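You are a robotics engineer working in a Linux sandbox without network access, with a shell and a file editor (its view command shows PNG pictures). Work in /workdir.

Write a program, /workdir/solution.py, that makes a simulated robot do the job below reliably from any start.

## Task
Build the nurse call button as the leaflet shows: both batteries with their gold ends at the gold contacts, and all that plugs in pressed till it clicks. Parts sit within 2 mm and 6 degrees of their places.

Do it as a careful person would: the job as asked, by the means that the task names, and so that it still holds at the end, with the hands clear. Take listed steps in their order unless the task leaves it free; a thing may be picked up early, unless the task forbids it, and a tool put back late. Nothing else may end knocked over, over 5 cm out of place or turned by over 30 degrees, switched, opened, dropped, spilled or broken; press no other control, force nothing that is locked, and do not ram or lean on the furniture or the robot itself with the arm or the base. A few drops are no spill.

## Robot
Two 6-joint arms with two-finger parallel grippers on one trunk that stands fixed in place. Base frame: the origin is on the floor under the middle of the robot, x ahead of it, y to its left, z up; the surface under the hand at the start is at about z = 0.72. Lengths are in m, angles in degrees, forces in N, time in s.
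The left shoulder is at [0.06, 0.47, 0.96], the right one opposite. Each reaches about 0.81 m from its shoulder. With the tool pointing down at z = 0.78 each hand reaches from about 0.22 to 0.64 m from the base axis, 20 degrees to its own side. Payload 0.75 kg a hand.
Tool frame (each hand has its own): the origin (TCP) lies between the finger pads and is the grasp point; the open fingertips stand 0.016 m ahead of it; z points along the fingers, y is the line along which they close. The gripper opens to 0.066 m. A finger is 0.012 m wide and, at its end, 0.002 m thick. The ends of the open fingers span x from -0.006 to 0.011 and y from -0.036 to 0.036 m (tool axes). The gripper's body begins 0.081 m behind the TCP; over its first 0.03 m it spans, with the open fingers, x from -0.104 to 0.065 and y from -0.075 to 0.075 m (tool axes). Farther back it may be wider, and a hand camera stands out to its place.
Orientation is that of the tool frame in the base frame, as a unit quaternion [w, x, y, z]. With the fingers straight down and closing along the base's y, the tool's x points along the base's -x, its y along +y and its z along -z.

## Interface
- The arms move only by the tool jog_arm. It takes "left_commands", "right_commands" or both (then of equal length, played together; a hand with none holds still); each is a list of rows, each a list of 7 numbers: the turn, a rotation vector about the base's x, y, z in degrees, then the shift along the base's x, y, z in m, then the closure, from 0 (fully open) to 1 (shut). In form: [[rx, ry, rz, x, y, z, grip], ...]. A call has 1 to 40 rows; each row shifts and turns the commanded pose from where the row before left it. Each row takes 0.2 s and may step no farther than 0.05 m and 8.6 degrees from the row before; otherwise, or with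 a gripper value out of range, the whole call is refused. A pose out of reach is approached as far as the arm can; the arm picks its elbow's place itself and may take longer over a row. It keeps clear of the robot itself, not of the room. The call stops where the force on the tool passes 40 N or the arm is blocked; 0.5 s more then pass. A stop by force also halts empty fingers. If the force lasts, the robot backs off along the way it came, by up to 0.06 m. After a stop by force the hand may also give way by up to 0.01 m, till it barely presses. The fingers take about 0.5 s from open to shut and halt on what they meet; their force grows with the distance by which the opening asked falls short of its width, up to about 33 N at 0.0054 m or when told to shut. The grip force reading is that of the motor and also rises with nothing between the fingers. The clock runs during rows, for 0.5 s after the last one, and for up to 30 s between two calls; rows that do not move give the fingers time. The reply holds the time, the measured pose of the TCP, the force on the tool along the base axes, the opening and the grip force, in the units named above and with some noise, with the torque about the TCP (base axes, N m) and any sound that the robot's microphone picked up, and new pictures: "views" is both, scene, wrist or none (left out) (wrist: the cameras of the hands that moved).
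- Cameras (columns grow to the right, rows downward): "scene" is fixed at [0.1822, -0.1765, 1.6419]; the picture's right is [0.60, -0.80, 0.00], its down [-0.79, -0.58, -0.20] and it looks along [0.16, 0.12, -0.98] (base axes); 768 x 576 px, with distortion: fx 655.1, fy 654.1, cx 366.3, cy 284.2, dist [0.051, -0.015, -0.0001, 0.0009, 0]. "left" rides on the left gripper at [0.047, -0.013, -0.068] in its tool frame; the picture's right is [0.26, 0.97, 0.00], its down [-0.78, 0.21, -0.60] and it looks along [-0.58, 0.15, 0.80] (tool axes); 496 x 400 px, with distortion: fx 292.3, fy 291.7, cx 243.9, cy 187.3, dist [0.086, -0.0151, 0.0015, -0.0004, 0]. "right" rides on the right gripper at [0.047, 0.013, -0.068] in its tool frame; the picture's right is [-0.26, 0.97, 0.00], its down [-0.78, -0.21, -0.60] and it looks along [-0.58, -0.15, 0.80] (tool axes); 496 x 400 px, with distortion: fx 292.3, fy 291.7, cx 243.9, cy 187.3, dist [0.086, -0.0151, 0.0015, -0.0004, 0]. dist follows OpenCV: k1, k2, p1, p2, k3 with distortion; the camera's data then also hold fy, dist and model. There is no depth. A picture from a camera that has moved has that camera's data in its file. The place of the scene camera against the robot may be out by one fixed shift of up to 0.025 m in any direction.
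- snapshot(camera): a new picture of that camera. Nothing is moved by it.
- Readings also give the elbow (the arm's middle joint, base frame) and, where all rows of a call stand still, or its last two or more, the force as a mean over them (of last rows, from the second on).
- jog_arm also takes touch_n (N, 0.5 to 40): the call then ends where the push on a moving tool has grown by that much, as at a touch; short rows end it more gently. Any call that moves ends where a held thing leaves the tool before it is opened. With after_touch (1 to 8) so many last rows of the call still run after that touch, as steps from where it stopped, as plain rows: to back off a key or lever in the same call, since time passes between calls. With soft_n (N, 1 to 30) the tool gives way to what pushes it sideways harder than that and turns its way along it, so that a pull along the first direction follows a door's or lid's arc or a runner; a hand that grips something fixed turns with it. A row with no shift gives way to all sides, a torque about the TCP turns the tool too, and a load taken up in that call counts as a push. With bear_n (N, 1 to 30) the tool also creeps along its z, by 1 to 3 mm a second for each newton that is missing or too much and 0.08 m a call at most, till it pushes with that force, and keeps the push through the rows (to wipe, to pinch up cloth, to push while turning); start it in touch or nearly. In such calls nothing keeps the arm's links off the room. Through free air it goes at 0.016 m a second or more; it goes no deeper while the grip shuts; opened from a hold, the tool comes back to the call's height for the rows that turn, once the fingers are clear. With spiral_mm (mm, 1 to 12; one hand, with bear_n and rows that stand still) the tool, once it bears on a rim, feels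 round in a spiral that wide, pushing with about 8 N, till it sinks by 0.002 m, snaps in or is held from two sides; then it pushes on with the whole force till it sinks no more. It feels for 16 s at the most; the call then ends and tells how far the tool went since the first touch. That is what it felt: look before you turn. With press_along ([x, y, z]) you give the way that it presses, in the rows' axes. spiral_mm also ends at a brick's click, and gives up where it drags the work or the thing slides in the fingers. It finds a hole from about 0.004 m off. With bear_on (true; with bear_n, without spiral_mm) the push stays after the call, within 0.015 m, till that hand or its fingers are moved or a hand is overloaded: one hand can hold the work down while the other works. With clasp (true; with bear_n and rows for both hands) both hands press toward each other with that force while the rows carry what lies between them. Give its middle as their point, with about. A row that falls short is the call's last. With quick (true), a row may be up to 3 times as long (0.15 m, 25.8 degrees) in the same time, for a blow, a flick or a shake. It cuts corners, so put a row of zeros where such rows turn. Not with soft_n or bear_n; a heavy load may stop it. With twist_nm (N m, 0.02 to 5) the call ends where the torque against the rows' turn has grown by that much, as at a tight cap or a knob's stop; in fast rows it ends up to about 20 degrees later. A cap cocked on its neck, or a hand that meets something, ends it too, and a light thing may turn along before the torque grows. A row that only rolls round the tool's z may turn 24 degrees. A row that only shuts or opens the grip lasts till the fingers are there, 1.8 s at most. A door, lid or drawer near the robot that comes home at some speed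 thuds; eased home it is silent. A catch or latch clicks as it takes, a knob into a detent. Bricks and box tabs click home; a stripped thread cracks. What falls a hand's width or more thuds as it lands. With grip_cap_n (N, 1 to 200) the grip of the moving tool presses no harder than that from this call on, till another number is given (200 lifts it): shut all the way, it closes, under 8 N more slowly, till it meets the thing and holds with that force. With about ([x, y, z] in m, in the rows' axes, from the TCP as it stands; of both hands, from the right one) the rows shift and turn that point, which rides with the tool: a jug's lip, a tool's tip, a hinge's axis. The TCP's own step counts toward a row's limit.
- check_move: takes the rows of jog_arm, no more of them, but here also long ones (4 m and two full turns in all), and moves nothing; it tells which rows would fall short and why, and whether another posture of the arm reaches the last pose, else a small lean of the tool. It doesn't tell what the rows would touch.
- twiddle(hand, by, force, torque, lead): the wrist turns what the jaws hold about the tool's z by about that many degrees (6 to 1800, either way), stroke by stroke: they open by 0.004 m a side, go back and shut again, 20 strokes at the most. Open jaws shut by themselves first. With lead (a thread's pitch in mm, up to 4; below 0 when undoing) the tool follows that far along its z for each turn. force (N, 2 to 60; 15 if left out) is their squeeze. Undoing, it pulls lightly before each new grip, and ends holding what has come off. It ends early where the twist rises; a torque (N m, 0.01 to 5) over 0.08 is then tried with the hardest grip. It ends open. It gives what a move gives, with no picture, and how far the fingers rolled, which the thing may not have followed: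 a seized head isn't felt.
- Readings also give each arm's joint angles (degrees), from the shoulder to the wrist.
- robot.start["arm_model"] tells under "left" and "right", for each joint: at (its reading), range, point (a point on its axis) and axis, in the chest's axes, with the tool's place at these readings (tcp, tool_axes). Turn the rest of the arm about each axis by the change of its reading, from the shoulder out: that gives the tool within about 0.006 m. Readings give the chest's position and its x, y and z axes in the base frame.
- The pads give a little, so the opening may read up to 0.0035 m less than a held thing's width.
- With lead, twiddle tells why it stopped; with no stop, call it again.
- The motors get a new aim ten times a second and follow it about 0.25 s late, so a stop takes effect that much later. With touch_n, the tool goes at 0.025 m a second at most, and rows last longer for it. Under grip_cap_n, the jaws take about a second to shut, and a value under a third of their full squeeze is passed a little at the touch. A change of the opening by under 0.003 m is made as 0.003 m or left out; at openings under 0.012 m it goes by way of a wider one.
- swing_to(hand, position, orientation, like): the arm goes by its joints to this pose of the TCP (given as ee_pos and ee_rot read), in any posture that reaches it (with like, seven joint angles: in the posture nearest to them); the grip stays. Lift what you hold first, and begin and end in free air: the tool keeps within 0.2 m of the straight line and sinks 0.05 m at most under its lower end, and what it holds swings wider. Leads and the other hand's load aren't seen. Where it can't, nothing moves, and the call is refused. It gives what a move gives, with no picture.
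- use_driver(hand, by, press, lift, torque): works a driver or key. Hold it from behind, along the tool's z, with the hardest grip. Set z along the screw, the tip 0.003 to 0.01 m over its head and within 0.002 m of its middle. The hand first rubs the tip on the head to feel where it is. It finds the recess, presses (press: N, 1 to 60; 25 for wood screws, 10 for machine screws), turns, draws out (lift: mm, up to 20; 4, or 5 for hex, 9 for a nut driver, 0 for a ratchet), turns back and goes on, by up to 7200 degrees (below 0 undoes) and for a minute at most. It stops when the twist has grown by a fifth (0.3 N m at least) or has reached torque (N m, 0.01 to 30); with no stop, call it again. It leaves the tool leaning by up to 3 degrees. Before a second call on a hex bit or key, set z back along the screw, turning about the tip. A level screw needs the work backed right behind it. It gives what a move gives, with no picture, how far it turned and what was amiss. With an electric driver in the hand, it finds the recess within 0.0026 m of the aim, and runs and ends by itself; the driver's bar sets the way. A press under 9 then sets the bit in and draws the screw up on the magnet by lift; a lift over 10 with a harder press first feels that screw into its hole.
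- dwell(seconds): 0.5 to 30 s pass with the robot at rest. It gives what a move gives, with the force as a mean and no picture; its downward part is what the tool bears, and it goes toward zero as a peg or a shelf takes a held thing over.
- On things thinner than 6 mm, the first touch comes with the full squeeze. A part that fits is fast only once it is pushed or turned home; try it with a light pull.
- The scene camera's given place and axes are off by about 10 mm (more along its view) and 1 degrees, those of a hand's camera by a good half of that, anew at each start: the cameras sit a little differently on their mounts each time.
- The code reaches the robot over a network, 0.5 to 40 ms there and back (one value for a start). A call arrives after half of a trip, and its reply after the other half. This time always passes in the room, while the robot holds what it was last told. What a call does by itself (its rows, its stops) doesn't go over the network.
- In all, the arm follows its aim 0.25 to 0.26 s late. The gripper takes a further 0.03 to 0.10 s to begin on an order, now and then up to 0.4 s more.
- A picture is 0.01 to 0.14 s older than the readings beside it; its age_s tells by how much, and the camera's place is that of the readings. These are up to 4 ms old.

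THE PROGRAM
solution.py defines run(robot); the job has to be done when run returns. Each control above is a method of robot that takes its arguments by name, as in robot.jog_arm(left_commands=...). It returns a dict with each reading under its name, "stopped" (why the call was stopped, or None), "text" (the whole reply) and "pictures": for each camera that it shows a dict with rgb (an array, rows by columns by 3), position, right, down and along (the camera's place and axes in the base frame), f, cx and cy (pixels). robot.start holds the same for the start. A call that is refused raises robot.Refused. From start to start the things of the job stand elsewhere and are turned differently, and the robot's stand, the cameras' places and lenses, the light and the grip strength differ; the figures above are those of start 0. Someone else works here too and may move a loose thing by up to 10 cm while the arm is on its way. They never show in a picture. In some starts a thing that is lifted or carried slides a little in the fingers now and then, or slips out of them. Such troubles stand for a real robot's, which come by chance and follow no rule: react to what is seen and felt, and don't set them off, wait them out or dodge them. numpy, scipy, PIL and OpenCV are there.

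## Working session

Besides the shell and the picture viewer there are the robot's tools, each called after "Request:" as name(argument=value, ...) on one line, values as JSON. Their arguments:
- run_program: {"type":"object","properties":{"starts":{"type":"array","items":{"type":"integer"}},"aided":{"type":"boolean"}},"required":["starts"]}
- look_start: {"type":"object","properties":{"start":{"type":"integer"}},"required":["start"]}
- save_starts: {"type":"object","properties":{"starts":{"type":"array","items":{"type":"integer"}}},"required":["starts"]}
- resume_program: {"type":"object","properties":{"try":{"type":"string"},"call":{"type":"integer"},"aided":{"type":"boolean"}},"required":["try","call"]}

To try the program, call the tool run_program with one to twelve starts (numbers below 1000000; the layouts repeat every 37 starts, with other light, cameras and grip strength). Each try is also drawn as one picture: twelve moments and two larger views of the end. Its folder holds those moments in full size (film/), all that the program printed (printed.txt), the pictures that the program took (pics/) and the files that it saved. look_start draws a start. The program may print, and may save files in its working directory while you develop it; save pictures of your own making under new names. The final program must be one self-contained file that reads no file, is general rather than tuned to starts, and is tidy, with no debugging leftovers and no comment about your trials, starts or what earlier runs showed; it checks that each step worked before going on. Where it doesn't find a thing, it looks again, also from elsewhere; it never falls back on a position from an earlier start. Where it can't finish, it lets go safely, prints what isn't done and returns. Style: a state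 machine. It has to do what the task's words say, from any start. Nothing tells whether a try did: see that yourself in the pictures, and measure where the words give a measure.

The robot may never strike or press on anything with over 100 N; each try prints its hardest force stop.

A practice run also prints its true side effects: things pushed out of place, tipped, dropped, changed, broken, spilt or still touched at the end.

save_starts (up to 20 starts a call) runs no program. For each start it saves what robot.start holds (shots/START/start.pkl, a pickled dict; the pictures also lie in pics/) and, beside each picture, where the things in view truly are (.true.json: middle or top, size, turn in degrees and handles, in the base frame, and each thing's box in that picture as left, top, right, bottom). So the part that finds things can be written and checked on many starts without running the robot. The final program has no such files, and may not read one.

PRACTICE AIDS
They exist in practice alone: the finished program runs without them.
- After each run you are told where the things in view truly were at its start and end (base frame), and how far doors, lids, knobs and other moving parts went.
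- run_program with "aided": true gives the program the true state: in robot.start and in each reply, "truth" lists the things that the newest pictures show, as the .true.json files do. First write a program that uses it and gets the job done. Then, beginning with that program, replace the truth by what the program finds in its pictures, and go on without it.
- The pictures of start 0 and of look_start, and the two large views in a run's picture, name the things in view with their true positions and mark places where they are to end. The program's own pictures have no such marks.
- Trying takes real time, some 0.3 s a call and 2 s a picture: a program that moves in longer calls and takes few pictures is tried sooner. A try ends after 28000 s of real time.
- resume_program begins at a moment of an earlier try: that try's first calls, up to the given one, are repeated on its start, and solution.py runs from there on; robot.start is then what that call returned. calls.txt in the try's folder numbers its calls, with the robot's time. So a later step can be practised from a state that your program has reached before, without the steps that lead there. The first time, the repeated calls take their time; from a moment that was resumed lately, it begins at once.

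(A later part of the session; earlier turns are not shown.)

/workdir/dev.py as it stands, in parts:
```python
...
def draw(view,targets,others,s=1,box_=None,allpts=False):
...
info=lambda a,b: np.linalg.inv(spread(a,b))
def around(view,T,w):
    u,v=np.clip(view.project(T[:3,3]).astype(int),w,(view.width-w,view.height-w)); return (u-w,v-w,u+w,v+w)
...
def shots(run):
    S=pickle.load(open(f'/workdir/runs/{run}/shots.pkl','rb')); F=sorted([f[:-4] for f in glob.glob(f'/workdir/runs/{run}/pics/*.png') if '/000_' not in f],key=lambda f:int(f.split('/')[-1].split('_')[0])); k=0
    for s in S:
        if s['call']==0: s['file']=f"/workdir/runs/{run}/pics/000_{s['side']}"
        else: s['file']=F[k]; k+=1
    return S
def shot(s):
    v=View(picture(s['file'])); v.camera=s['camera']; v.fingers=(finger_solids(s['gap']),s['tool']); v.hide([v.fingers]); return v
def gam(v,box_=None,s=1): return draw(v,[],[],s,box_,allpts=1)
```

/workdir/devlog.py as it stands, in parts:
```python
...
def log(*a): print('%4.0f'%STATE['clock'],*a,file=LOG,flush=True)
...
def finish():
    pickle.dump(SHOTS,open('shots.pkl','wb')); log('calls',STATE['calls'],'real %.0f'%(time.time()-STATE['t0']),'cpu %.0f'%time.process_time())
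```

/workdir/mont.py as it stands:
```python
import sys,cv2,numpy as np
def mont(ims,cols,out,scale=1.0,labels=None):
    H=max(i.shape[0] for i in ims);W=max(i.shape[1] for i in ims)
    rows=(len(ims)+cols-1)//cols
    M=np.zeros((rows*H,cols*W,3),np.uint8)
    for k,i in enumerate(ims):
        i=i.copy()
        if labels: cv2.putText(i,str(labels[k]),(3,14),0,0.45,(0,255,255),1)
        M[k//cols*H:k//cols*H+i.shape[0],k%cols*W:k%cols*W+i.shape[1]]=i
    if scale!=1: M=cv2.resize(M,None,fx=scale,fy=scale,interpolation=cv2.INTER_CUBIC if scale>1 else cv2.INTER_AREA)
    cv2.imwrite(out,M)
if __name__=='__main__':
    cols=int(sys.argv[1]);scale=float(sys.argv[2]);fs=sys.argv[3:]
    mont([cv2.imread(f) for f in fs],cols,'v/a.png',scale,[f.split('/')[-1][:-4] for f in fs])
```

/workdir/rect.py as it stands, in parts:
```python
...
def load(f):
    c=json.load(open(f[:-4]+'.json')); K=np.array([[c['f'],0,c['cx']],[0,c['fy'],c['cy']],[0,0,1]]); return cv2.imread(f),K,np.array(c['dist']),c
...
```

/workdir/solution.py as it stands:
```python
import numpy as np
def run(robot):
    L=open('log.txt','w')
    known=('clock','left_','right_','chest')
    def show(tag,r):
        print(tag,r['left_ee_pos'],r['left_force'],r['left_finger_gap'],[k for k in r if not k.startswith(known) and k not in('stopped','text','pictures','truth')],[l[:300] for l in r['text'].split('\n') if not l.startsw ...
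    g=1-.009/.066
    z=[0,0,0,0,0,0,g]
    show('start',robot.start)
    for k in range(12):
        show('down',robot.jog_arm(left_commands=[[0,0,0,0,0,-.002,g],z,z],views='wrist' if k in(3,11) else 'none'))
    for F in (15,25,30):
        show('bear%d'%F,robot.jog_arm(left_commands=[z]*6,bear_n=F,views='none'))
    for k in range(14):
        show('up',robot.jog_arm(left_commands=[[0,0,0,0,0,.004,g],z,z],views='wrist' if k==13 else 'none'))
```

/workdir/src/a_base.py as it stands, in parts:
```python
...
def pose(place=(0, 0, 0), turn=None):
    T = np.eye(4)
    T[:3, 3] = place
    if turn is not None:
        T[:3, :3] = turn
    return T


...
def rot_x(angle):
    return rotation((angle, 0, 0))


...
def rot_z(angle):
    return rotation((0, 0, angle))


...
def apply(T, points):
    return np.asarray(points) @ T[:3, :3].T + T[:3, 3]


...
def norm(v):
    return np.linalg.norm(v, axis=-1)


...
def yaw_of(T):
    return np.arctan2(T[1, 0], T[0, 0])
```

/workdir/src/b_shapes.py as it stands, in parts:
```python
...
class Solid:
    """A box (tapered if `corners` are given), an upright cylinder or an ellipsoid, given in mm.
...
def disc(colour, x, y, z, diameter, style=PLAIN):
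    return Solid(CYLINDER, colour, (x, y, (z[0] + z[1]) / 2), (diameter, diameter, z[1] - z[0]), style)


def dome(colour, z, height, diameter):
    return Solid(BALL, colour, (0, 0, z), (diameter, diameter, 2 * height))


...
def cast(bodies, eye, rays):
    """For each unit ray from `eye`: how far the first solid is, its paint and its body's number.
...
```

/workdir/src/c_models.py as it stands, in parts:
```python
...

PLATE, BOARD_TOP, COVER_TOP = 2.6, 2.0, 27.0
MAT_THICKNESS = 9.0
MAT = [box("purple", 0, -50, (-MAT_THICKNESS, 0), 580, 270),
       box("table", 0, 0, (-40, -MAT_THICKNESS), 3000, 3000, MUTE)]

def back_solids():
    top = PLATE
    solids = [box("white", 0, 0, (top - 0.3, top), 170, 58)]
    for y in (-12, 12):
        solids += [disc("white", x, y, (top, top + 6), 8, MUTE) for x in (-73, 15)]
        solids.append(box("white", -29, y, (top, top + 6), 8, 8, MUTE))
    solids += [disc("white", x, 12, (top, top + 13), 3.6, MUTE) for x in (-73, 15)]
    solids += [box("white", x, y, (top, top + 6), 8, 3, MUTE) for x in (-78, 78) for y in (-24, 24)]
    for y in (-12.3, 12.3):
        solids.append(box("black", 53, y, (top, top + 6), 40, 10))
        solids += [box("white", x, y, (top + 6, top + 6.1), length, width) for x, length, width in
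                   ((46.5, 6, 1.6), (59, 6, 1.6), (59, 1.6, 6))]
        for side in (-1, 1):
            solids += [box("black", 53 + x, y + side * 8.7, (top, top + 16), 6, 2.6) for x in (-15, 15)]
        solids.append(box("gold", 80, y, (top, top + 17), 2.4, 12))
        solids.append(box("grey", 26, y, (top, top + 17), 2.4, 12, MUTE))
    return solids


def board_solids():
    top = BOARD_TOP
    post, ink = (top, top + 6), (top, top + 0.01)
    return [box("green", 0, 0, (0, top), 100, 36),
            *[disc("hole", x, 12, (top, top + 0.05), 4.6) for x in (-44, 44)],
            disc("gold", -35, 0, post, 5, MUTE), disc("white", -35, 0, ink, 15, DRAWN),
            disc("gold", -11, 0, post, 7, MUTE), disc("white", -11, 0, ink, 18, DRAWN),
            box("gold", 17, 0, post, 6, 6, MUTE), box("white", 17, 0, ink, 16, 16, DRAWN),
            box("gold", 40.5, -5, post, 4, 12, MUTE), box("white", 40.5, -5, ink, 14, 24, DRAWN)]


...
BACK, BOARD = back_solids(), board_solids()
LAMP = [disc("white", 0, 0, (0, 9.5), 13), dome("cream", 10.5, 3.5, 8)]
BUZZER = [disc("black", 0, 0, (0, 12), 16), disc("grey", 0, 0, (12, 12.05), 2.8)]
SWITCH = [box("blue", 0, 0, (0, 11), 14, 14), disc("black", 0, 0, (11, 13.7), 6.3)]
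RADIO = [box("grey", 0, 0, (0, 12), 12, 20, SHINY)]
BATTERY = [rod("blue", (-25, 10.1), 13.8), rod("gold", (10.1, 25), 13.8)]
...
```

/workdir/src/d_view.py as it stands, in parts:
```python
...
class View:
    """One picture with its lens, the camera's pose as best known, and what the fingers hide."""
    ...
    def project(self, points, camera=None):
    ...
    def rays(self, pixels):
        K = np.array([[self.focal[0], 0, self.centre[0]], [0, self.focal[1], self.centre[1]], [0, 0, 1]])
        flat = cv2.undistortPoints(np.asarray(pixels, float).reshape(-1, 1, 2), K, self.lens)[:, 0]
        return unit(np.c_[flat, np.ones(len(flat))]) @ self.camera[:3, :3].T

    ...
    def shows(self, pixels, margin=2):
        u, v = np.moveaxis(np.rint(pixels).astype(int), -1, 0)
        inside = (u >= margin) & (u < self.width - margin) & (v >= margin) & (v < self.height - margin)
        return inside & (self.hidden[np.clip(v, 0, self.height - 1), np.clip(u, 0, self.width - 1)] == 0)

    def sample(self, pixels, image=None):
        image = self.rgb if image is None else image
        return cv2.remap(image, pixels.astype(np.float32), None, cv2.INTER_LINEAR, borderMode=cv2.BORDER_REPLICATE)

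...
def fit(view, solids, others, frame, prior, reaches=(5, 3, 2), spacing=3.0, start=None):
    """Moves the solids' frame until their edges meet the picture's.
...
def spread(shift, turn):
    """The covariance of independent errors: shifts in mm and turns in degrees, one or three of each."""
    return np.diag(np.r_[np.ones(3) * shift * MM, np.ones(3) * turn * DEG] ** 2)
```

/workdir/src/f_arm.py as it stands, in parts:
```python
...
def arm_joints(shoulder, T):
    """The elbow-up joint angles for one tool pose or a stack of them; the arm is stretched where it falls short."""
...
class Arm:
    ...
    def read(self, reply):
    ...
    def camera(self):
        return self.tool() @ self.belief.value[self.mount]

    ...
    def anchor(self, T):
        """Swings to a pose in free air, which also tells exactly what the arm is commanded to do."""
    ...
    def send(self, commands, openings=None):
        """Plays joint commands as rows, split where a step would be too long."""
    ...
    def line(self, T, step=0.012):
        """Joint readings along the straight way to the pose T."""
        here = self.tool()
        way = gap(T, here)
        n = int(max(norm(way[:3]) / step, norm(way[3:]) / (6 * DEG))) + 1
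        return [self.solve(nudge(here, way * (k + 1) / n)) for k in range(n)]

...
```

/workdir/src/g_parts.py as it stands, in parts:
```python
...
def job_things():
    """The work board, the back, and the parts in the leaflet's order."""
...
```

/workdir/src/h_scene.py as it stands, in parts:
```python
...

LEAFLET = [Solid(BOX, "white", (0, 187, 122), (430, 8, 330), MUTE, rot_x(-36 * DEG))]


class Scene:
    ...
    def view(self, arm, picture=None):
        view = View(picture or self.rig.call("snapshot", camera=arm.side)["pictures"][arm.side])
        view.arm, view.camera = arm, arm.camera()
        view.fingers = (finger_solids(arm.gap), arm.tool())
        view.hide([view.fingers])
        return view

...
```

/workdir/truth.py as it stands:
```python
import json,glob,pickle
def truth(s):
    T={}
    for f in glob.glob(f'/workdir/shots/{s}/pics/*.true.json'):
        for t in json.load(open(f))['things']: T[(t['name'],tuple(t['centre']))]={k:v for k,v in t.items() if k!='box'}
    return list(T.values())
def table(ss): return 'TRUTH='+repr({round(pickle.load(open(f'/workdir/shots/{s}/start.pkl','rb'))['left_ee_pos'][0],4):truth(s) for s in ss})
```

View /workdir/v/a.png

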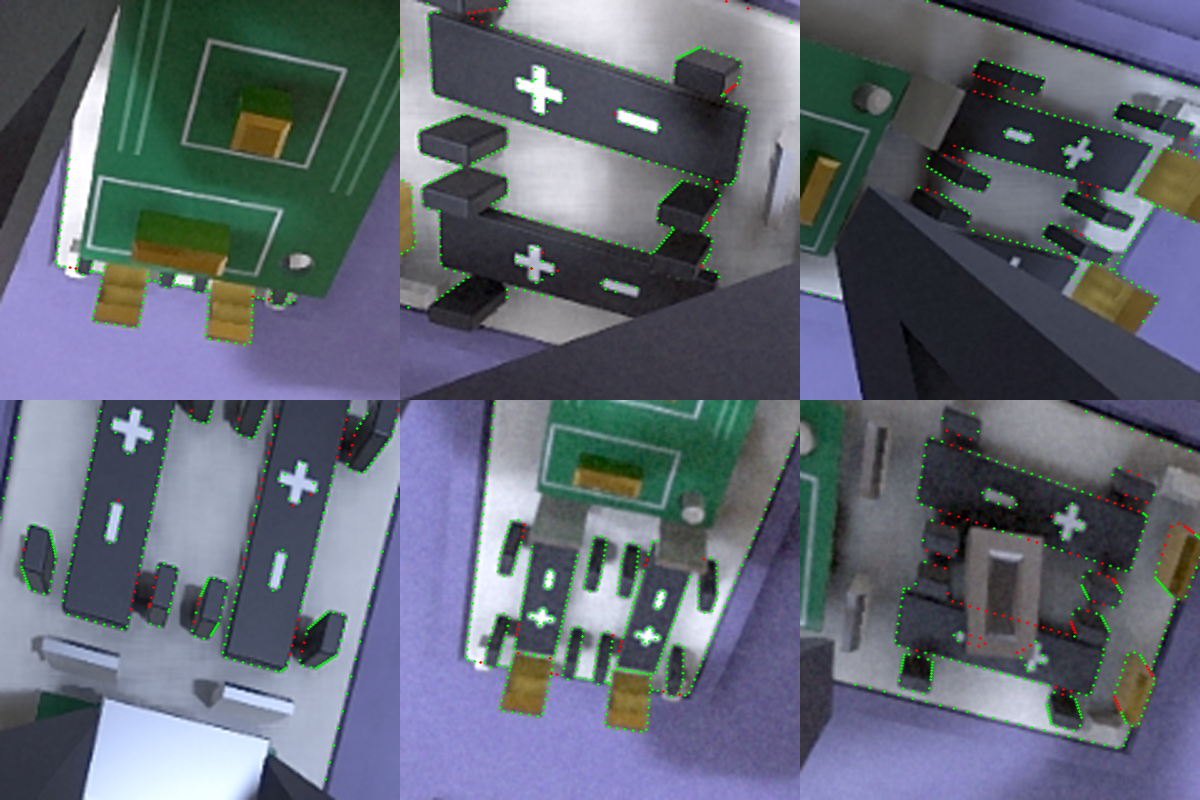

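```bash
cd /workdir && python3 - <<'E'
s=open('src/c_models.py').read()
a=s.index('def back_solids'); b=s.index('def board_solids')
s=s[:a]+'''def back_solids():
    solids = [box("white", 0, 0, (PLATE - 0.6, PLATE - 0.3), 170, 58)]
    for y in (-12, 12):
        solids += [disc("white", x, y, (PLATE, 10), 8, MUTE) for x in (-73, 15)]
        solids.append(box("white", -29, y, (PLATE, 10), 8, 8, MUTE))
    solids += [disc("white", x, 12, (PLATE, 16), 3.6, MUTE) for x in (-73, 15)]
    solids += [box("white", x, y, (PLATE, 11), 8, 3, MUTE) for x in (-78, 78) for y in (-24, 24)]
    for y in (-12.5, 12.5):
        solids.append(box("black", 53, y, (PLATE, 9.3), 39.7, 9.7))
        solids += [box("white", x, y, (9.3, 9.4), length, width) for x, length, width in
                   ((46.5, 6, 1.6), (59, 6, 1.6), (59, 1.6, 6))]
        solids += [box("black", x, y + side * 8.95, (PLATE, 16.3), 5.6, 2.8) for x in (38, 68) for side in (-1, 1)]
        solids.append(box("gold", 80.2, y, (PLATE, 20.1), 2.4, 10))
        solids.append(box("grey", 25.8, y, (PLATE, 20.1), 2.4, 10, MUTE))
    return solids


'''+s[b:]
s=s.replace('PLATE, BOARD_TOP, COVER_TOP = 2.6,','PLATE, BOARD_TOP, COVER_TOP = 5.0,')
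open('src/c_models.py','w').write(s)
E
cat > t3.py <<'E'
from dev import *
TH=job_things(); R={}
for run in ('008_start13','008_start8','008_start31'):
    S=shots(run); near={}
    for n,s in enumerate(S):
        P=dict(s['poses']); v=None
        for k,t in enumerate(TH):
            if k<2: continue
            h=TH.index(t.host); d=norm((inv(P[h])@P[k])[:3,3]-t.place[:3,3])
            if d>.005 or norm(apply(inv(s['tool']),apply(P[k],t.centre)))<.03 or (k<9 and norm(P[9][:2,3]-P[1][:2,3])<.1 and k!=9): continue
            if norm(P[k][:3,3]-s['camera'][:3,3])>.15: continue
            v=v or shot(s); oth=lambda *w:[(TH[j].solids,P[j]) for j in P if j not in w]+[v.fingers]
            if h==1: P[1]=s['poses'][1]@pose((0,0,-.002))
            fh=fit(v,TH[h].solids,oth(h,0)+[(MAT,P[0]@pose((0,0,-.002)))],P[h],info(3,1.5),(8,5,3,2))
            if fh.support<.6 or fh.found<60: continue
            P[h]=fh.frame; L=inv(s['poses'][h])@s['poses'][k]; yaw=yaw_of(L) if k not in(7,8) else 0
            T=fh.frame@pose(L[:3,3],rot_z(yaw)); f=fit(v,t.solids,oth(k),T,info(3,(.3,.3,2)),(8,5,3,2))
            if f.support>.6 and f.found>25: R.setdefault((k,t.name),[]).append(np.r_[(inv(fh.frame)@f.frame)[:3,3]/MM,f.support])
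for k in sorted(R): a=np.array(R[k]); print(k,len(a),np.median(a,0),a.std(0)[:3],TH[k[0]].place[:3,3]/MM)
E
python3 t3.py
```

```text
(2, 'circuit board') 54 [-29.32   0.16   9.82   0.96] [0.49 0.58 1.06] [-29.   0.  11.]
(3, 'buzzer') 26 [-11.09  -0.06   0.61   0.93] [1.3  0.51 1.94] [-11.   0.   2.]
(4, 'lamp') 10 [-31.45  -0.68   7.05   0.76] [2.49 1.19 0.6 ] [-35.   0.   2.]
(5, 'radio') 12 [39.96 -5.19  2.02  0.8 ] [1.15 1.74 4.47] [40.5 -5.   2. ]
(6, 'switch') 5 [17.17 -0.25  1.96  0.93] [0.8  0.45 1.99] [17.  0.  2.]
(7, 'battery') 3 [51.89 12.82 15.7   0.86] [0.35 0.28 0.99] [53.  12.3 18. ]
(8, 'battery') 2 [ 51.28 -12.23  13.52   0.81] [0.34 0.22 0.33] [ 53.  -12.3  18. ]
(10, 'lens') 6 [-65.18  -0.66  16.84   0.89] [2.14 1.32 3.27] [-64.3   0.   22. ]
(11, 'key') 4 [-12.23  -0.18  21.63   0.82] [0.25 0.24 0.37] [-12.   0.  20.]
```

```bash
cd /workdir && cat > t3.py <<'E'
from dev import *
TH=job_things(); ims=[]
for run,idx in (('008_start13',((25,4),(27,4),(29,4),(30,4),(31,4),(75,10),(78,10),(79,10),(83,11),(87,11))),('008_start8',((25,4),(30,4),(31,4),(76,10),(79,10)))):
    S=shots(run)
    for i,k in idx:
        i=min(i,len(S)-1); s=S[i]; v=shot(s); P=s['poses']
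        w=45 if k!=11 else 90
        ims.append(draw(v,[(TH[k].solids,P[k])],[v.fingers]+[(TH[j].solids,P[j]) for j in P if j!=k],130/w,around(v,P[k]@pose(TH[k].centre),w)))
mont(ims,5,'v/a.png')
E
rm -f v/a.png; python3 t3.py
```

```text
(no output)
```

View /workdir/v/a.png

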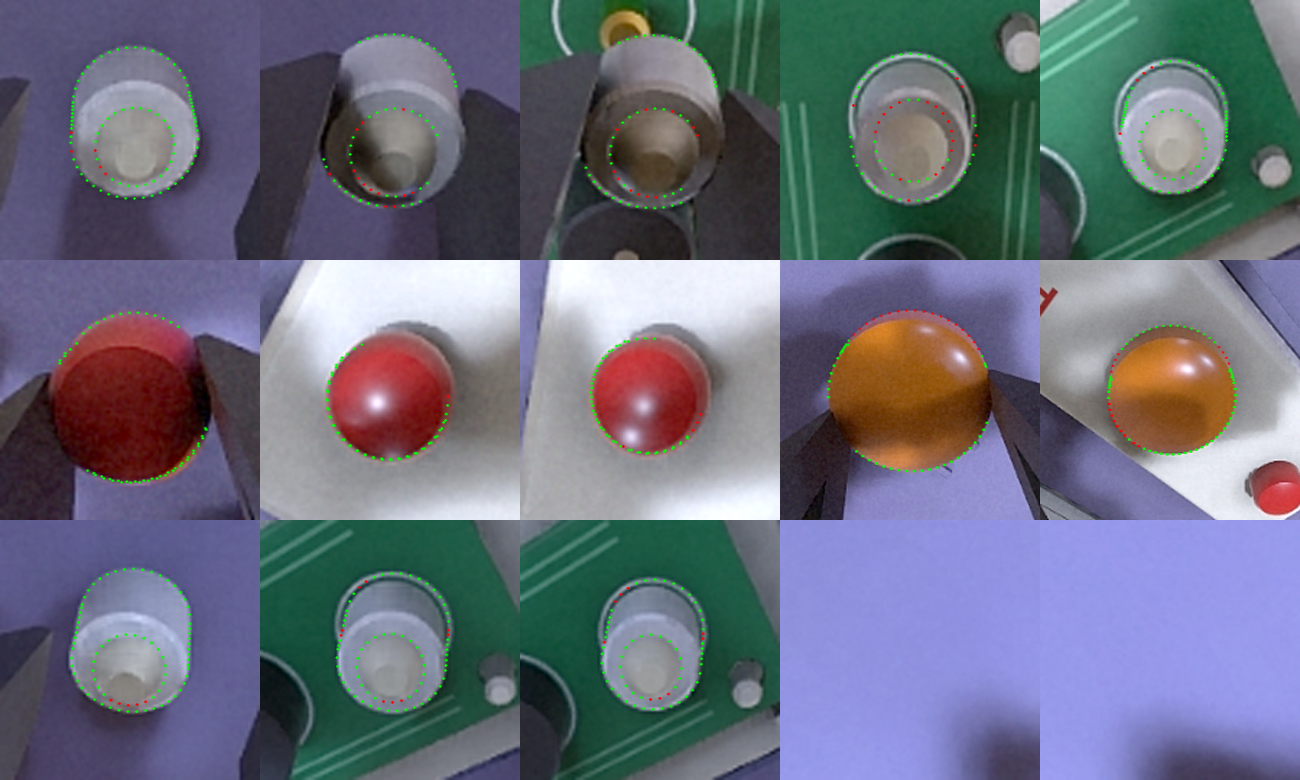

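```bash
cd /workdir && cat >> dev.py <<'E'
def rectify(v,U,x0,x1,y0,y1,s,z=0):
    X,Y=np.meshgrid(np.arange(x0,x1,1/s),np.arange(y1,y0,-1/s)); P=apply(U,np.stack([X,Y,0*X+z],-1)*MM); px=v.project(P)
    im=v.sample(px)*(v.shows(px,0)&((P-v.camera[:3,3])@v.camera[:3,2]>0))[...,None]; im=(255*(im[...,::-1]/np.percentile(v.rgb,99.5)).clip(0,1)**.7).astype(np.uint8).copy()
    st=50 if s<3 else 10
    for x in range(int(np.ceil(x0/st))*st,x1,st): cv2.line(im,(int((x-x0)*s),0),(int((x-x0)*s),6),(0,255,255)); cv2.putText(im,str(x),(int((x-x0)*s)-12,17),0,.35,(0,255,255))
    for y in range(int(np.ceil(y0/st))*st,y1,st): cv2.line(im,(0,int((y1-y)*s)),(6,int((y1-y)*s)),(0,255,255)); cv2.putText(im,str(y),(8,int((y1-y)*s)+4),0,.35,(0,255,255))
    return im
E
cat > t3.py <<'E'
from dev import *
ims=[]
S=shots('008_start8')
for i in (2,3,5,6):
    s=S[i]; ims.append(rectify(shot(s),s['poses'][0],-360,360,-270,130,.9))
S=shots('008_start13')
for i in (2,5):
    s=S[i]; ims.append(rectify(shot(s),s['poses'][0],-360,360,-270,130,.9))
mont(ims,2,'v/a.png')
E
rm -f v/a.png; python3 t3.py
```

```text
(no output)
```

View /workdir/v/a.png

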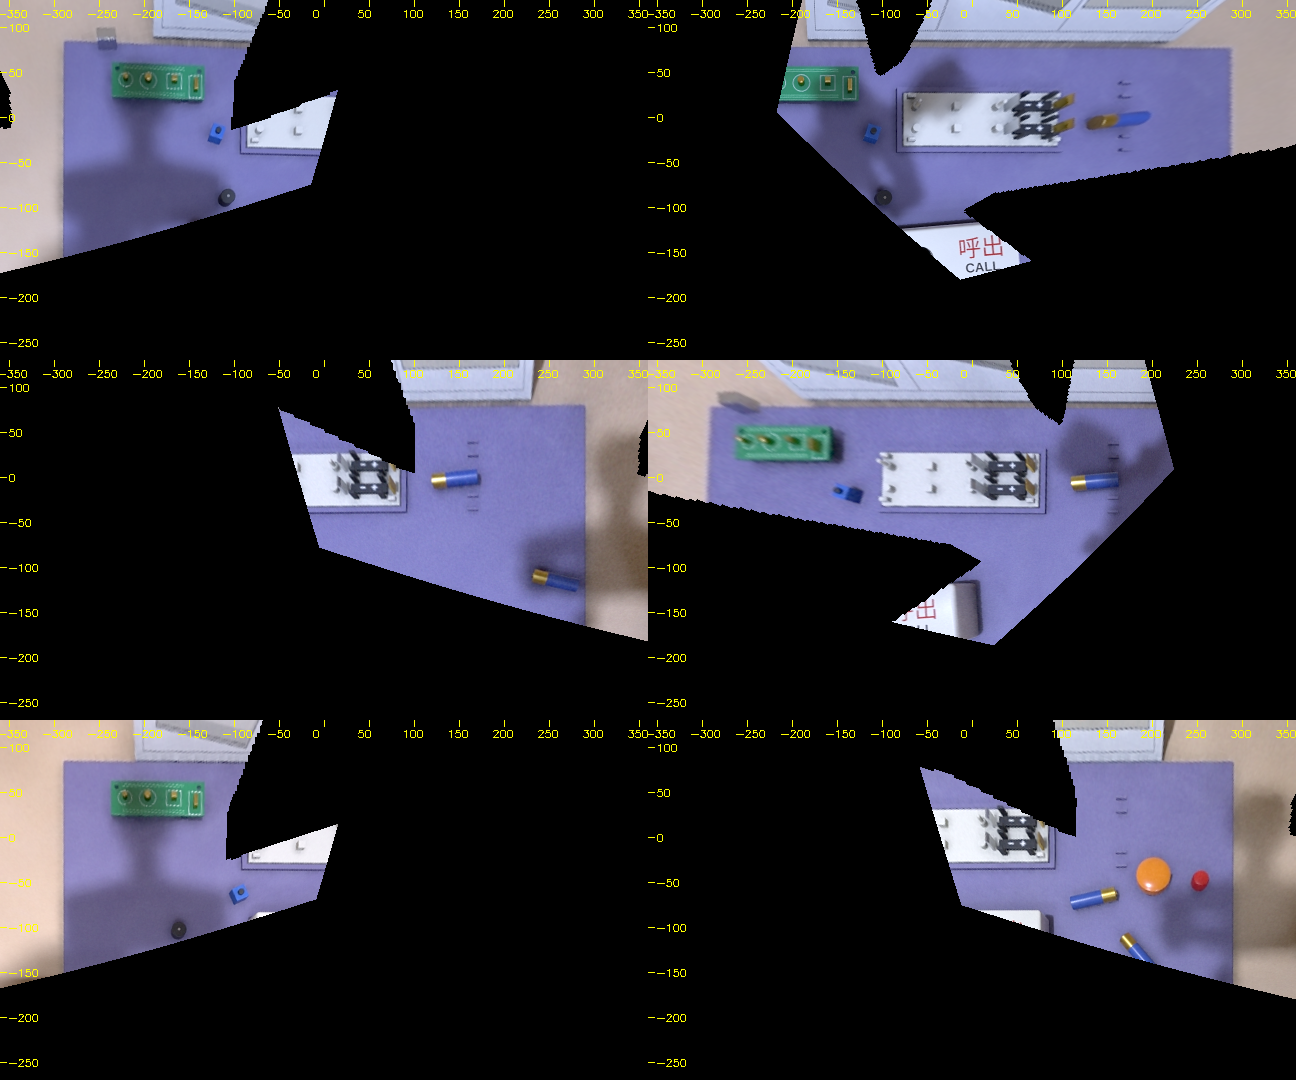

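```bash
cd /workdir && cat > t3.py <<'E'
from dev import *
from truth import truth
P=pickle.load(open('parts.pkl','rb')); ims=[]
def lines(im,v,U,ys,z,col,s=1):
    for y in ys:
        p=v.project(apply(U,np.c_[np.arange(-400,400,4),np.full(200,y),np.full(200,z)]*MM))
        for q in p[v.shows(p)]: cv2.circle(im,(int(q[0]*s),int(q[1]*s)),1,col,-1)
for name,run in (('signal lamp','runs/007_start11'),('radio module','runs/007_start29')):
  for r,side,pic,t,cam in P[name]:
    if r!=run: continue
    v=View(pic); v.camera=cam; b=[t for t in truth(int(r.split('start')[1])) if 'back' in t['name']][0]; U=pose((*b['centre'][:2],.729),rot_z(b['yaw']*DEG))
    im=gam(v); lines(im,v,U,[-185],0,(0,255,0)); lines(im,v,U,[-205,-215,-225],-9,(0,0,255)); ims.append(im)
mont(ims,3,'v/a.png',.9)
E
rm -f v/a.png; python3 t3.py
```

```text
(no output)
```

View /workdir/v/a.png

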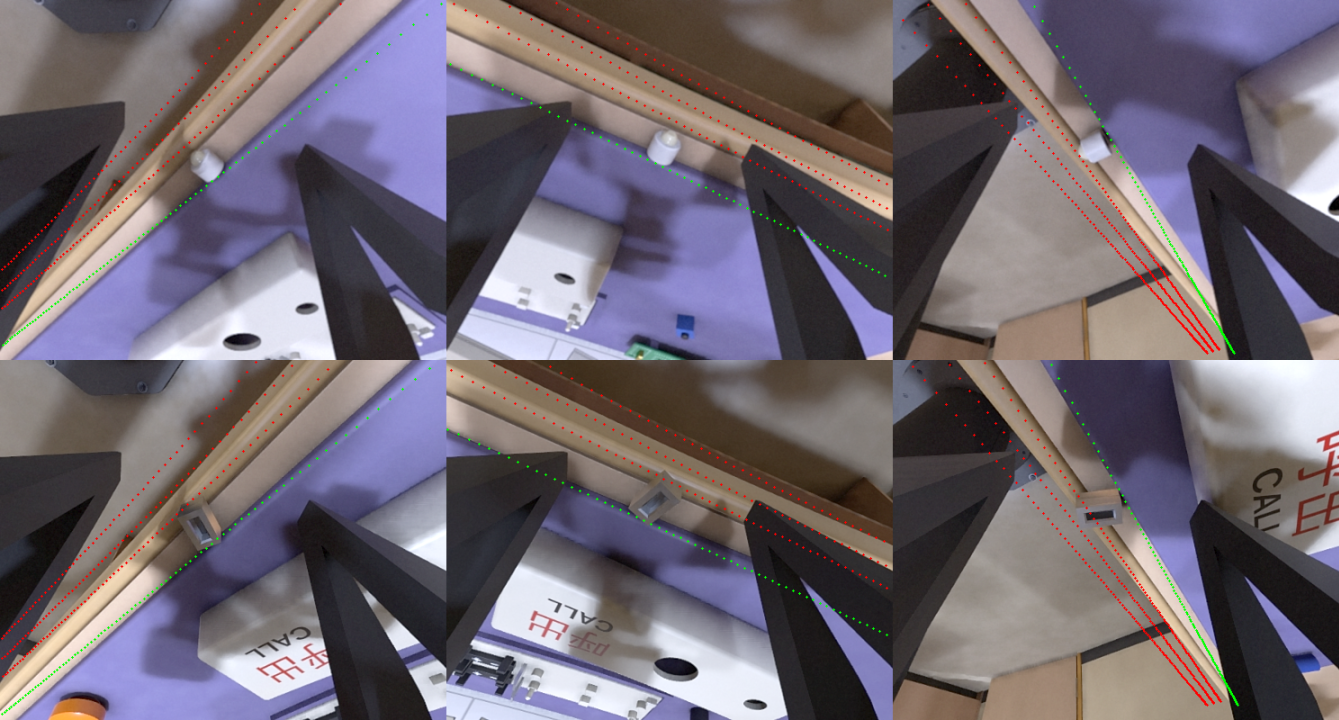

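```bash
cd /workdir && cat > t3.py <<'E'
from dev import *
from truth import truth
P=pickle.load(open('parts.pkl','rb')); rows=[]
for name,run in (('signal lamp','runs/007_start11'),('radio module','runs/007_start7')):
  ims=[];G=[]
  for r,side,pic,t,cam in P[name]:
    if r!=run: continue
    v=View(pic); v.camera=cam; v.hidden=cv2.dilate((v.rgb.sum(2)<95).astype(np.uint8),np.ones((5,5))); b=[t for t in truth(int(r.split('start')[1])) if 'back' in t['name']][0]; U=pose((*b['centre'][:2],.729),rot_z(b['yaw']*DEG))
    c=apply(inv(U),t['centre'])/MM; print(apply(inv(U),cam[:3,3])/MM)
    Y,Z=np.meshgrid(np.arange(-230,-175,1/6),np.arange(15,-30,-1/6)); A=[]
    for x in c[0]+np.r_[-34:-18:2,18:34:2]:
        px=v.project(apply(U,np.stack([0*Y+x,Y,Z],-1)*MM)); A.append(np.where(v.shows(px)[...,None],v.sample(px),np.nan))
    im=np.nan_to_num(np.nanmedian(A,0)); L=np.log(im+12); G.append(np.clip(np.hypot(*[norm(np.gradient(cv2.GaussianBlur(L,(0,0),1.5),axis=a)) for a in (0,1)])*3500,0,255)); ims.append((255*(im[...,::-1]/200).clip(0,1)**.7).astype(np.uint8))
  ims.append(np.stack(G,-1).astype(np.uint8))
  for im in ims:
    for y in range(-230,-175,10): cv2.putText(im,str(y),((y+230)*6-14,12),0,.35,(0,255,255)); [cv2.circle(im,((y+230)*6,(15-z)*6),1,(0,255,255),-1) for z in (10,0,-9,-20)]
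  rows+=ims
mont(rows,4,'v/a.png')
E
rm -f v/a.png; python3 t3.py 2>/dev/null
```

```text
[-134.74 -241.92  103.16]
[ -66.49 -261.98   99.13]
[-149.53 -168.43   95.42]
[-268.3 -261.8  104.8]
[-198.8 -252.7  103. ]
[-310.3 -203.6   97.1]
```

View /workdir/v/a.png

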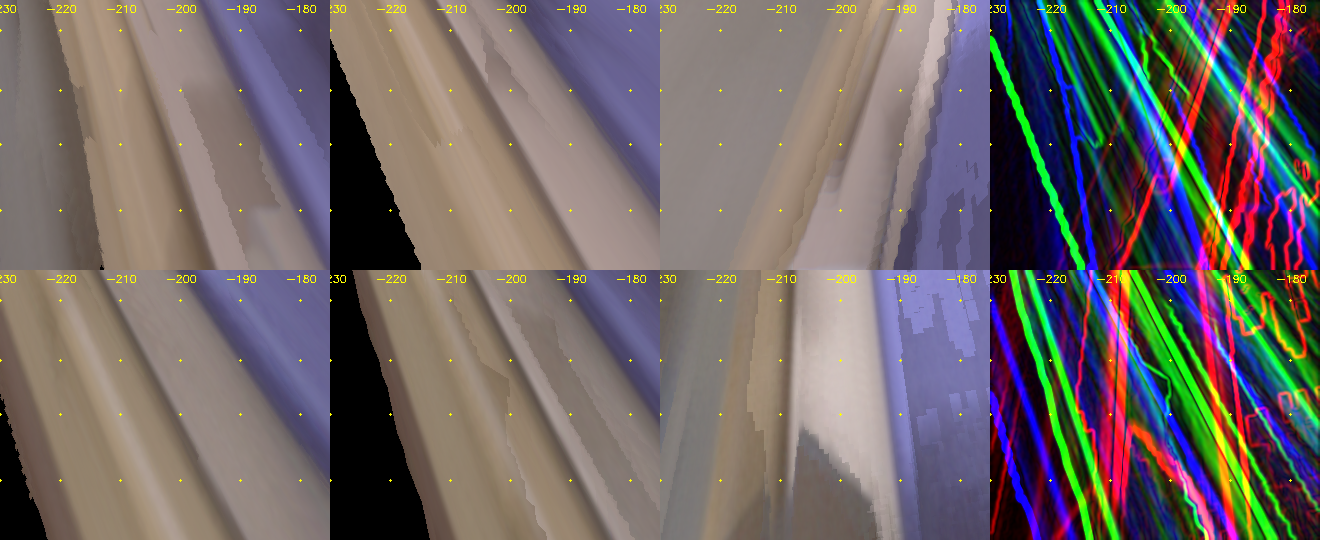

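```bash
cd /workdir && cat > t3.py <<'E'
from dev import *
from truth import truth
TH=job_things(); D={}
def add(v,bodies,names,tag):
    u,w=np.meshgrid(np.arange(2,v.width,3.),np.arange(2,v.height,3.)); px=np.stack([u,w],-1)
    d,p,o=cast(bodies,v.camera[:3,3],v.rays(px)); k=(p+20*o).reshape(u.shape).astype(np.float32); ok=(cv2.dilate(k,np.ones((3,3)))==cv2.erode(k,np.ones((3,3))))&v.shows(px)&(d.reshape(u.shape)<.35)
    L=np.log(v.sample(px,cv2.GaussianBlur(v.rgb,(0,0),.8))+12); m=ok&(p.reshape(u.shape)==0)
    if m.sum()<300: return
    ref=np.median(L[m],0); D.setdefault('ref',[]).append(ref[None])
    for kk in np.unique(k[ok]).astype(int):
        if kk<0: continue
        x=L[ok&(k==kk)]-ref; n=names[kk//20]
        if n: D.setdefault(n[:7]+'/'+list(COLOURS)[kk%20],[]).append(x[np.random.choice(len(x),min(len(x),40))])
for run in ('008_start13','008_start8','008_start31'):
    for s in shots(run)[4::2]:
        P=s['poses']; good={f[0] for f in s['fits'] if f[1]}|{0}
        add(shot(s),[(TH[k].solids,P[k]) for k in P]+[(LEAFLET,P[0])],[TH[k].name if k in good else '' for k in P]+[''],run)
NM={'circuit board':2,'round buzzer':3,'signal lamp':4,'radio module':5,'push switch':6,'battery cell':7,'lamp lens':10,'round call key':11}
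for name,obs in pickle.load(open('parts.pkl','rb')).items():
  for r,side,pic,t,cam in obs:
    if name not in NM or (t['tilt']>5 and 'batt' not in name and 'radio' not in name): continue
    v=View(pic); v.camera=cam; b=[t for t in truth(int(r.split('start')[1])) if 'back' in t['name']][0]; U=pose((*b['centre'][:2],.729),rot_z(b['yaw']*DEG)); th=TH[NM[name]]
    v.hidden=cv2.dilate(cv2.morphologyEx((v.rgb.sum(2)<95).astype(np.uint8),cv2.MORPH_OPEN,np.ones((45,45))),np.ones((25,25)))
    f=fit(v,th.solids,[(MAT,U)],pose(t['centre'],rot_z(t['yaw']*DEG))@pose(-th.centre),info((3,3,1),1),(14,8,5,3,2))
    if f.support>.55: add(v,[(MAT,U),(th.solids,f.frame)],['work b',th.name],r)
A=np.array([[1/3,1/3,1/3],[1,-1,0],[-.5,-.5,1]])
im=np.full((800,1300,3),255,np.uint8); import colorsys
for i,(k,x) in enumerate(sorted(D.items())):
    x=np.vstack(x)@A.T; q=np.percentile(x,(5,50,95),0); print('%-16s'%k,len(x),'L',q[:,0],'R-G',q[:,1],'B-Y',q[:,2])
pickle.dump(D,open('col.pkl','wb'))
E
python3 t3.py
```

```text
back/black       1479 L [-1.39 -0.75 -0.17] R-G [-0.1  -0.06  0.01] B-Y [-0.41 -0.26 -0.19]
back/gold        934 L [-0.9  -0.53  0.06] R-G [0.12 0.17 0.26] B-Y [-1.41 -1.26 -0.79]
back/grey        1043 L [-0.61 -0.23  0.72] R-G [-0.24 -0.07  0.01] B-Y [-0.5  -0.39 -0.23]
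back/white       2669 L [-0.39  0.43  0.92] R-G [-0.08 -0.05  0.02] B-Y [-0.49 -0.37 -0.3 ]
battery/blue     1160 L [-1.29 -0.68  0.18] R-G [-0.44 -0.27 -0.05] B-Y [-0.09  0.43  0.67]
battery/gold     1159 L [-0.88 -0.44  0.3 ] R-G [0.11 0.21 0.3 ] B-Y [-1.58 -1.28 -1.02]
buzzer/black     738 L [-1.7  -1.11  0.17] R-G [-0.09 -0.02  0.06] B-Y [-0.45 -0.28  0.02]
circuit/gold     953 L [-1.33 -0.75  0.25] R-G [-0.51  0.18  0.29] B-Y [-1.51 -1.29 -1.05]
circuit/green    2470 L [-1.07 -0.37  0.27] R-G [-1.06 -0.77 -0.35] B-Y [-0.44 -0.29 -0.21]
circuit/hole     19 L [-1.57 -0.5   0.1 ] R-G [-0.07  0.03  0.19] B-Y [-0.41 -0.36 -0.03]
cover/hole       641 L [-1.95 -1.4  -0.49] R-G [-0.67 -0.05  0.02] B-Y [-0.55 -0.38  0.34]
cover/white      840 L [-0.53  0.14  1.09] R-G [-0.09 -0.02  0.1 ] B-Y [-0.62 -0.41 -0.31]
key/orange       640 L [-1.11 -0.52  0.04] R-G [0.44 0.6  0.65] B-Y [-1.86 -1.6  -0.78]
lamp/cream       300 L [-0.83 -0.01  0.56] R-G [-0.06 -0.02  0.1 ] B-Y [-0.71 -0.46 -0.33]
lamp/white       408 L [-0.6   0.1   0.58] R-G [-0.11 -0.06  0.03] B-Y [-0.45 -0.23 -0.08]
lens/red         720 L [-1.41 -0.92 -0.45] R-G [0.71 1.19 1.42] B-Y [-1.17 -0.97 -0.57]
radio/grey       520 L [-0.93 -0.24  1.38] R-G [-0.93 -0.02  0.08] B-Y [-0.53 -0.35 -0.05]
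ref              166 L [4.01 4.47 4.65] R-G [-0.03  0.02  0.08] B-Y [0.3  0.43 0.54]
switch/black     205 L [-1.89 -1.07 -0.09] R-G [-0.11 -0.05  0.02] B-Y [-0.49 -0.26 -0.12]
switch/blue      586 L [-1.09 -0.29  0.31] R-G [-0.63 -0.46 -0.17] B-Y [0.08 0.55 0.69]
work b/purple    1840 L [-0.86 -0.01  0.51] R-G [-0.08 -0.    0.11] B-Y [-0.36  0.    0.18]
work b/table     1840 L [-0.92  0.16  0.65] R-G [-0.08  0.06  0.17] B-Y [-0.74 -0.48 -0.1 ]
work bo/purple   4800 L [-0.76 -0.    0.4 ] R-G [-0.03  0.    0.08] B-Y [-0.15 -0.    0.06]
work bo/table    2452 L [-1.61  0.13  0.78] R-G [-0.01  0.09  0.2 ] B-Y [-0.77 -0.57 -0.37]
```

```bash
cd /workdir && cat > exp3.py <<'E'
def run(robot):
    rig=Rig(robot); rng=np.random.default_rng(1); arm=rig.arms[0]; np.set_printoptions(precision=2)
    for a in rig.arms: a.anchor(pose(a.shoulder+PARKING,DOWN))
    arm.anchor(pose((.38,.1,.84),DOWN)); q0=arm_joints(arm.shoulder,arm.command); arm.send([q0]*3)
    for tag,amp,n,rest in (('tiny',np.ones(6)*.003,1,1),('wrist',np.array([0,0,0,.3,.3,0]),1,1),('wrist slow',np.array([0,0,0,.3,.3,0]),5,1),('big in band',np.array([.1,.4,.1,0,0,0]),1,1),('big',np.array([.5,1.2,.6,0,0,0]),1,1),('big slow',np.array([.5,1.2,.6,0,0,0]),8,1),('big rest',np.array([.5,1.2,.6,0,0,0]),1,8)):
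        X=[];C=[];last=arm_joints(arm.shoulder,arm.command)
        for k in range(14):
            q=q0+rng.uniform(-1,1,6)*amp*DEG; arm.send([last+(q-last)*(i+1)/n for i in range(n)]+[q]*rest); last=q; X.append(arm.joints-q0); C.append(q-q0)
        X=np.array(X)/DEG;C=np.array(C)/DEG; log(tag,'sd meas',X.std(0),'sd err',(X-C).std(0))
        if 'wrist' in tag or 'tiny' in tag: log(np.round(C[:,4],2),'\n',np.round(X[:,4],2))
    finish()
E
cat src/[a-y]_*.py devlog.py exp3.py > solution.py
```

```text
(no output)
```

Request:
run_program(starts=[13])

```text
start 13: the program ran to its end; ended at 151 s after 102 calls; force stops 0; side effects: none; picture: runs/011_start13/film.png
truly, at the start (base frame, m): circuit board middle [0.445, 0.2, 0.741], turned -90.0 degrees; signal lamp middle [0.282, 0.145, 0.736], turned -162.0 degrees; round buzzer middle [0.305, 0.177, 0.735], turned 97.0 degrees; push switch middle [0.345, 0.111, 0.736], turned 25.0 degrees; radio module middle [0.239, 0.13, 0.735], turned -170.0 degrees; battery cell middle [0.279, -0.169, 0.736], turned 41.0 degrees; battery cell middle [0.339, -0.121, 0.736], turned -77.0 degrees; call unit cover middle [0.29, 0.015, 0.742], turned -90.0 degrees; round call key middle [0.361, -0.185, 0.737], turned -23.0 degrees; lamp lens middle [0.356, -0.235, 0.737], turned -112.0 degrees; call unit back middle [0.41, 0.015, 0.739], turned -90.0 degrees; purple work board middle [0.36, 0.015, 0.728], turned -90.0 degrees; call button leaflet middle [0.595, 0.015, 0.853], turned -90.0 degrees
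truly, at the end (base frame, m): circuit board middle [0.445, 0.2, 0.741], turned -90.0 degrees; signal lamp middle [0.282, 0.145, 0.736], turned -162.0 degrees; round buzzer middle [0.305, 0.177, 0.735], turned 97.0 degrees; push switch middle [0.345, 0.111, 0.736], turned 25.0 degrees; radio module middle [0.239, 0.13, 0.735], turned -170.0 degrees; battery cell middle [0.279, -0.169, 0.736], turned 41.0 degrees; battery cell middle [0.339, -0.121, 0.736], turned -77.0 degrees; call unit cover middle [0.29, 0.015, 0.742], turned -90.0 degrees; round call key middle [0.361, -0.185, 0.737], turned -23.0 degrees; lamp lens middle [0.356, -0.235, 0.737], turned -112.0 degrees; call unit back middle [0.41, 0.015, 0.739], turned -90.0 degrees; purple work board middle [0.36, 0.015, 0.728], turned -90.0 degrees; call button leaflet middle [0.595, 0.015, 0.853], turned -90.0 degrees
```

```bash
cd /workdir && cat runs/011_start13/log.txt
```

```text
  20 tiny sd meas [0.03 0.03 0.06 0.07 0.07 0.02] sd err [0.02 0.03 0.06 0.07 0.07 0.02]
  20 [-0.  0. -0. -0. -0.  0.  0.  0. -0.  0.  0. -0.  0.  0.] 
 [-0.16 -0.12 -0.1  -0.21 -0.29 -0.27 -0.33 -0.31 -0.29 -0.28 -0.27 -0.27 -0.26 -0.25]
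  34 wrist sd meas [0.02 0.05 0.05 0.06 0.05 0.05] sd err [0.02 0.05 0.05 0.15 0.13 0.05]
  34 [-0.07 -0.14  0.09  0.03 -0.15  0.1  -0.03 -0.11  0.06 -0.17  0.02 -0.23 -0.07 -0.06] 
 [-0.18 -0.17 -0.24 -0.26 -0.14 -0.22 -0.23 -0.16 -0.29 -0.28 -0.28 -0.17 -0.17 -0.3 ]
  58 wrist slow sd meas [0.02 0.06 0.08 0.1  0.26 0.13] sd err [0.02 0.06 0.08 0.12 0.26 0.13]
  58 [ 0.08  0.28 -0.29  0.18 -0.08  0.17  0.17  0.02 -0.2  -0.13 -0.03  0.26 -0.14  0.06] 
 [-0.3   0.7  -0.08 -0.15 -0.19 -0.14 -0.22 -0.15 -0.14  0.07 -0.16  0.28  0.24  0.06]
  72 big in band sd meas [0.02 0.11 0.05 0.11 0.19 0.04] sd err [0.06 0.25 0.09 0.11 0.19 0.04]
  85 big sd meas [0.11 0.2  0.11 0.09 0.16 0.07] sd err [0.2  0.46 0.25 0.09 0.16 0.07]
 118 big slow sd meas [0.12 0.21 0.26 0.14 0.14 0.11] sd err [0.25 0.5  0.24 0.14 0.14 0.11]
 151 big rest sd meas [0.13 0.21 0.23 0.13 0.2  0.07] sd err [0.22 0.57 0.27 0.13 0.2  0.07]
 151 calls 102 real 92 cpu 1
```

```bash
cd /workdir && python3 - <<'E'
s=open('src/c_models.py').read()
a=s.index('MAT_THICKNESS = 9.0'); b=s.index('def back_solids')
s=s[:a]+'''TABLE_HEIGHT, MAT_THICKNESS = 0.72, 9.0
MAT = [box("purple", 0, -50, (-MAT_THICKNESS, 0), 580, 270),
       box("table", 0, 540, (-40, -MAT_THICKNESS), 2000, 1500, MUTE), box("grey", 0, 0, (-740, -729), 5000, 5000, MUTE),
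       box("purple", 0, 0, (0, 3), 182, 70, MUTE),
       *[box("purple", x, 35, (0, 8), 6, 30, MUTE) for x in (-215, -155)],
       *[box("purple", 165, y, (0, 4), 10, 3, MUTE) for y in (-43, -27, 27, 43)]]
LEAFLET = [Solid(BOX, "white", (0, 0, 124), (420, 3, 326), turn=rot_x(-36 * DEG))]


'''+s[b:]
s=s.replace('''LAMP = [disc("white", 0, 0, (0, 9.5), 13), dome("cream", 10.5, 3.5, 8)]''','''LAMP = [disc("white", 0, 0, (0, 9.6), 13), disc("cream", 0, 0, (9.6, 11.5), 7.4), disc("cream", 0, 0, (11.5, 14), 5, MUTE)]''')
s=s.replace('''RADIO = [box("grey", 0, 0, (0, 12), 12, 20, SHINY)]''','''RADIO = [box("grey", 0, 0, (0, 12), 12, 20, SHINY), box("grey", 0, 0, (-0.05, 0), 5.4, 13.4, SHINY)]''')
open('src/c_models.py','w').write(s)
s=open('src/h_scene.py').read()
s=s.replace('''LEAFLET = [Solid(BOX, "white", (0, 187, 122), (430, 8, 330), MUTE, rot_x(-36 * DEG))]
''','')
open('src/h_scene.py','w').write(s)
E
cat > src/i_find.py <<'E'


# ---------------------------------------------------------------- finding things

def find_work_board(view):
    """The work board's frame from a picture of the whole table, as the place where a rectangle of its size is
    most purple against its surroundings; None if its edges are not there."""
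    height, cell = TABLE_HEIGHT + MAT_THICKNESS * MM, 5 * MM
    purple = np.clip(tints(view.rgb)[..., 1:].sum(2), -0.2, 0.6)
    grid = np.stack([*np.meshgrid(*[np.arange(-0.7, 0.7, cell)] * 2), np.zeros((280, 280))], -1)
    inner = np.rint(2 * MAT[0].half[:2] / cell).astype(int)
    best, middle = -np.inf, None
    for yaw in np.arange(-180, 0, 2.5) * DEG:
        frame = pose((0.4, 0, height), rot_z(yaw))
        flat = view.sample(view.project(apply(frame, grid)), purple)
        score = 2 * cv2.boxFilter(flat, -1, tuple(inner), normalize=False) - cv2.boxFilter(flat, -1, tuple(inner + 16), normalize=False)
        score -= np.median(flat) * (2 * inner.prod() - (inner + 16).prod())
        if score.max() > best:
            best, middle = score.max(), frame @ pose(grid.reshape(-1, 3)[score.argmax()])
    frame = middle @ pose(-MAT[0].frame[:3, 3] * (1, 1, 0))
    result = fit(view, MAT, [], frame, np.linalg.inv(spread(15, (1, 1, 3))), (14, 8, 5, 3))
    return result.frame if result.support > 0.4 else None


def find_leaflet(view, mat):
    """The leaflet's pose in the work board's frame."""
    prior = np.linalg.inv(spread((8, 15, 0.5), (0.2, 0.2, 2)))
    fits = [fit(view, LEAFLET, [(MAT, mat)], mat @ pose((x, 0.188, 0)), prior, (8, 5, 3)) for x in np.arange(-0.03, 0.05, 0.01)]
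    return inv(mat) @ max(fits, key=lambda result: result.found).frame
E
cat >> src/d_view.py <<'E'


def tints(rgb):
    """Each pixel's brightness, red against green, and blue against yellow, as logarithms."""
    mix = np.array([[1 / 3, 1 / 3, 1 / 3], [1, -1, 0], [-0.5, -0.5, 1]], np.float32)
    return np.log(cv2.GaussianBlur(rgb, (0, 0), 0.8) + 4) @ mix.T
E
cat > t3.py <<'E'
from dev import *
from truth import truth
ims=[]
for s in range(37):
    T=truth(s); b=[t for t in T if 'back' in t['name']][0]; U=pose((*b['centre'][:2],b['centre'][2]-.01),rot_z(b['yaw']*DEG)); l=[t for t in T if 'leaflet' in t['name']][0]
    v=View(pickle.load(open(f'shots/{s}/start.pkl','rb'))['pictures']['scene']); t0=time.time(); M=find_work_board(v)
    if M is None: print(s,'NONE'); ims.append(gam(v)); continue
    L=find_leaflet(v,M); g=gap(M,U); lt=inv(U)@pose(l['centre'],rot_z(l['yaw']*DEG))
    print(s,(g[:3]/MM).round(),(g[3:]/DEG).round(1),'leaflet err',((L[:2,3]-lt[:2,3])/MM).round(),round((yaw_of(L)-yaw_of(lt))/DEG),(lt[:2,3]/MM).round(),round(yaw_of(lt)/DEG),end=' | ' if s%2==0 else '\n')
    if s in(5,7,26,31): ims.append(draw(v,[(MAT,M),(LEAFLET,M@L)],[]))
mont(ims[:6],2,'v/a.png',.75); print(time.time()-t0)
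E
rm -f v/a.png; python3 t3.py
```

```text
0 [-5. 10.  8.] [-0.8 -1.2 -0.2] leaflet err [-2.  1.] 0 [  0. 185.] 0 | Traceback (most recent call last):
  File "/workdir/t3.py", line 5, in <module>
    T=truth(s); b=[t for t in T if 'back' in t['name']][0]; U=pose((*b['centre'][:2],b['centre'][2]-.01),rot_z(b['yaw']*DEG)); l=[t for t in T if 'leaflet' in t['name']][0]
                                                                                                                                 ~~~~~~~~~~~~~~~~~~~~~~~~~~~~~~~~~~~~~~~~^^^
IndexError: list index out of range
```

View /workdir/v/a.png

```text
The path /workdir/v/a.png does not exist. Please provide a valid path.
```

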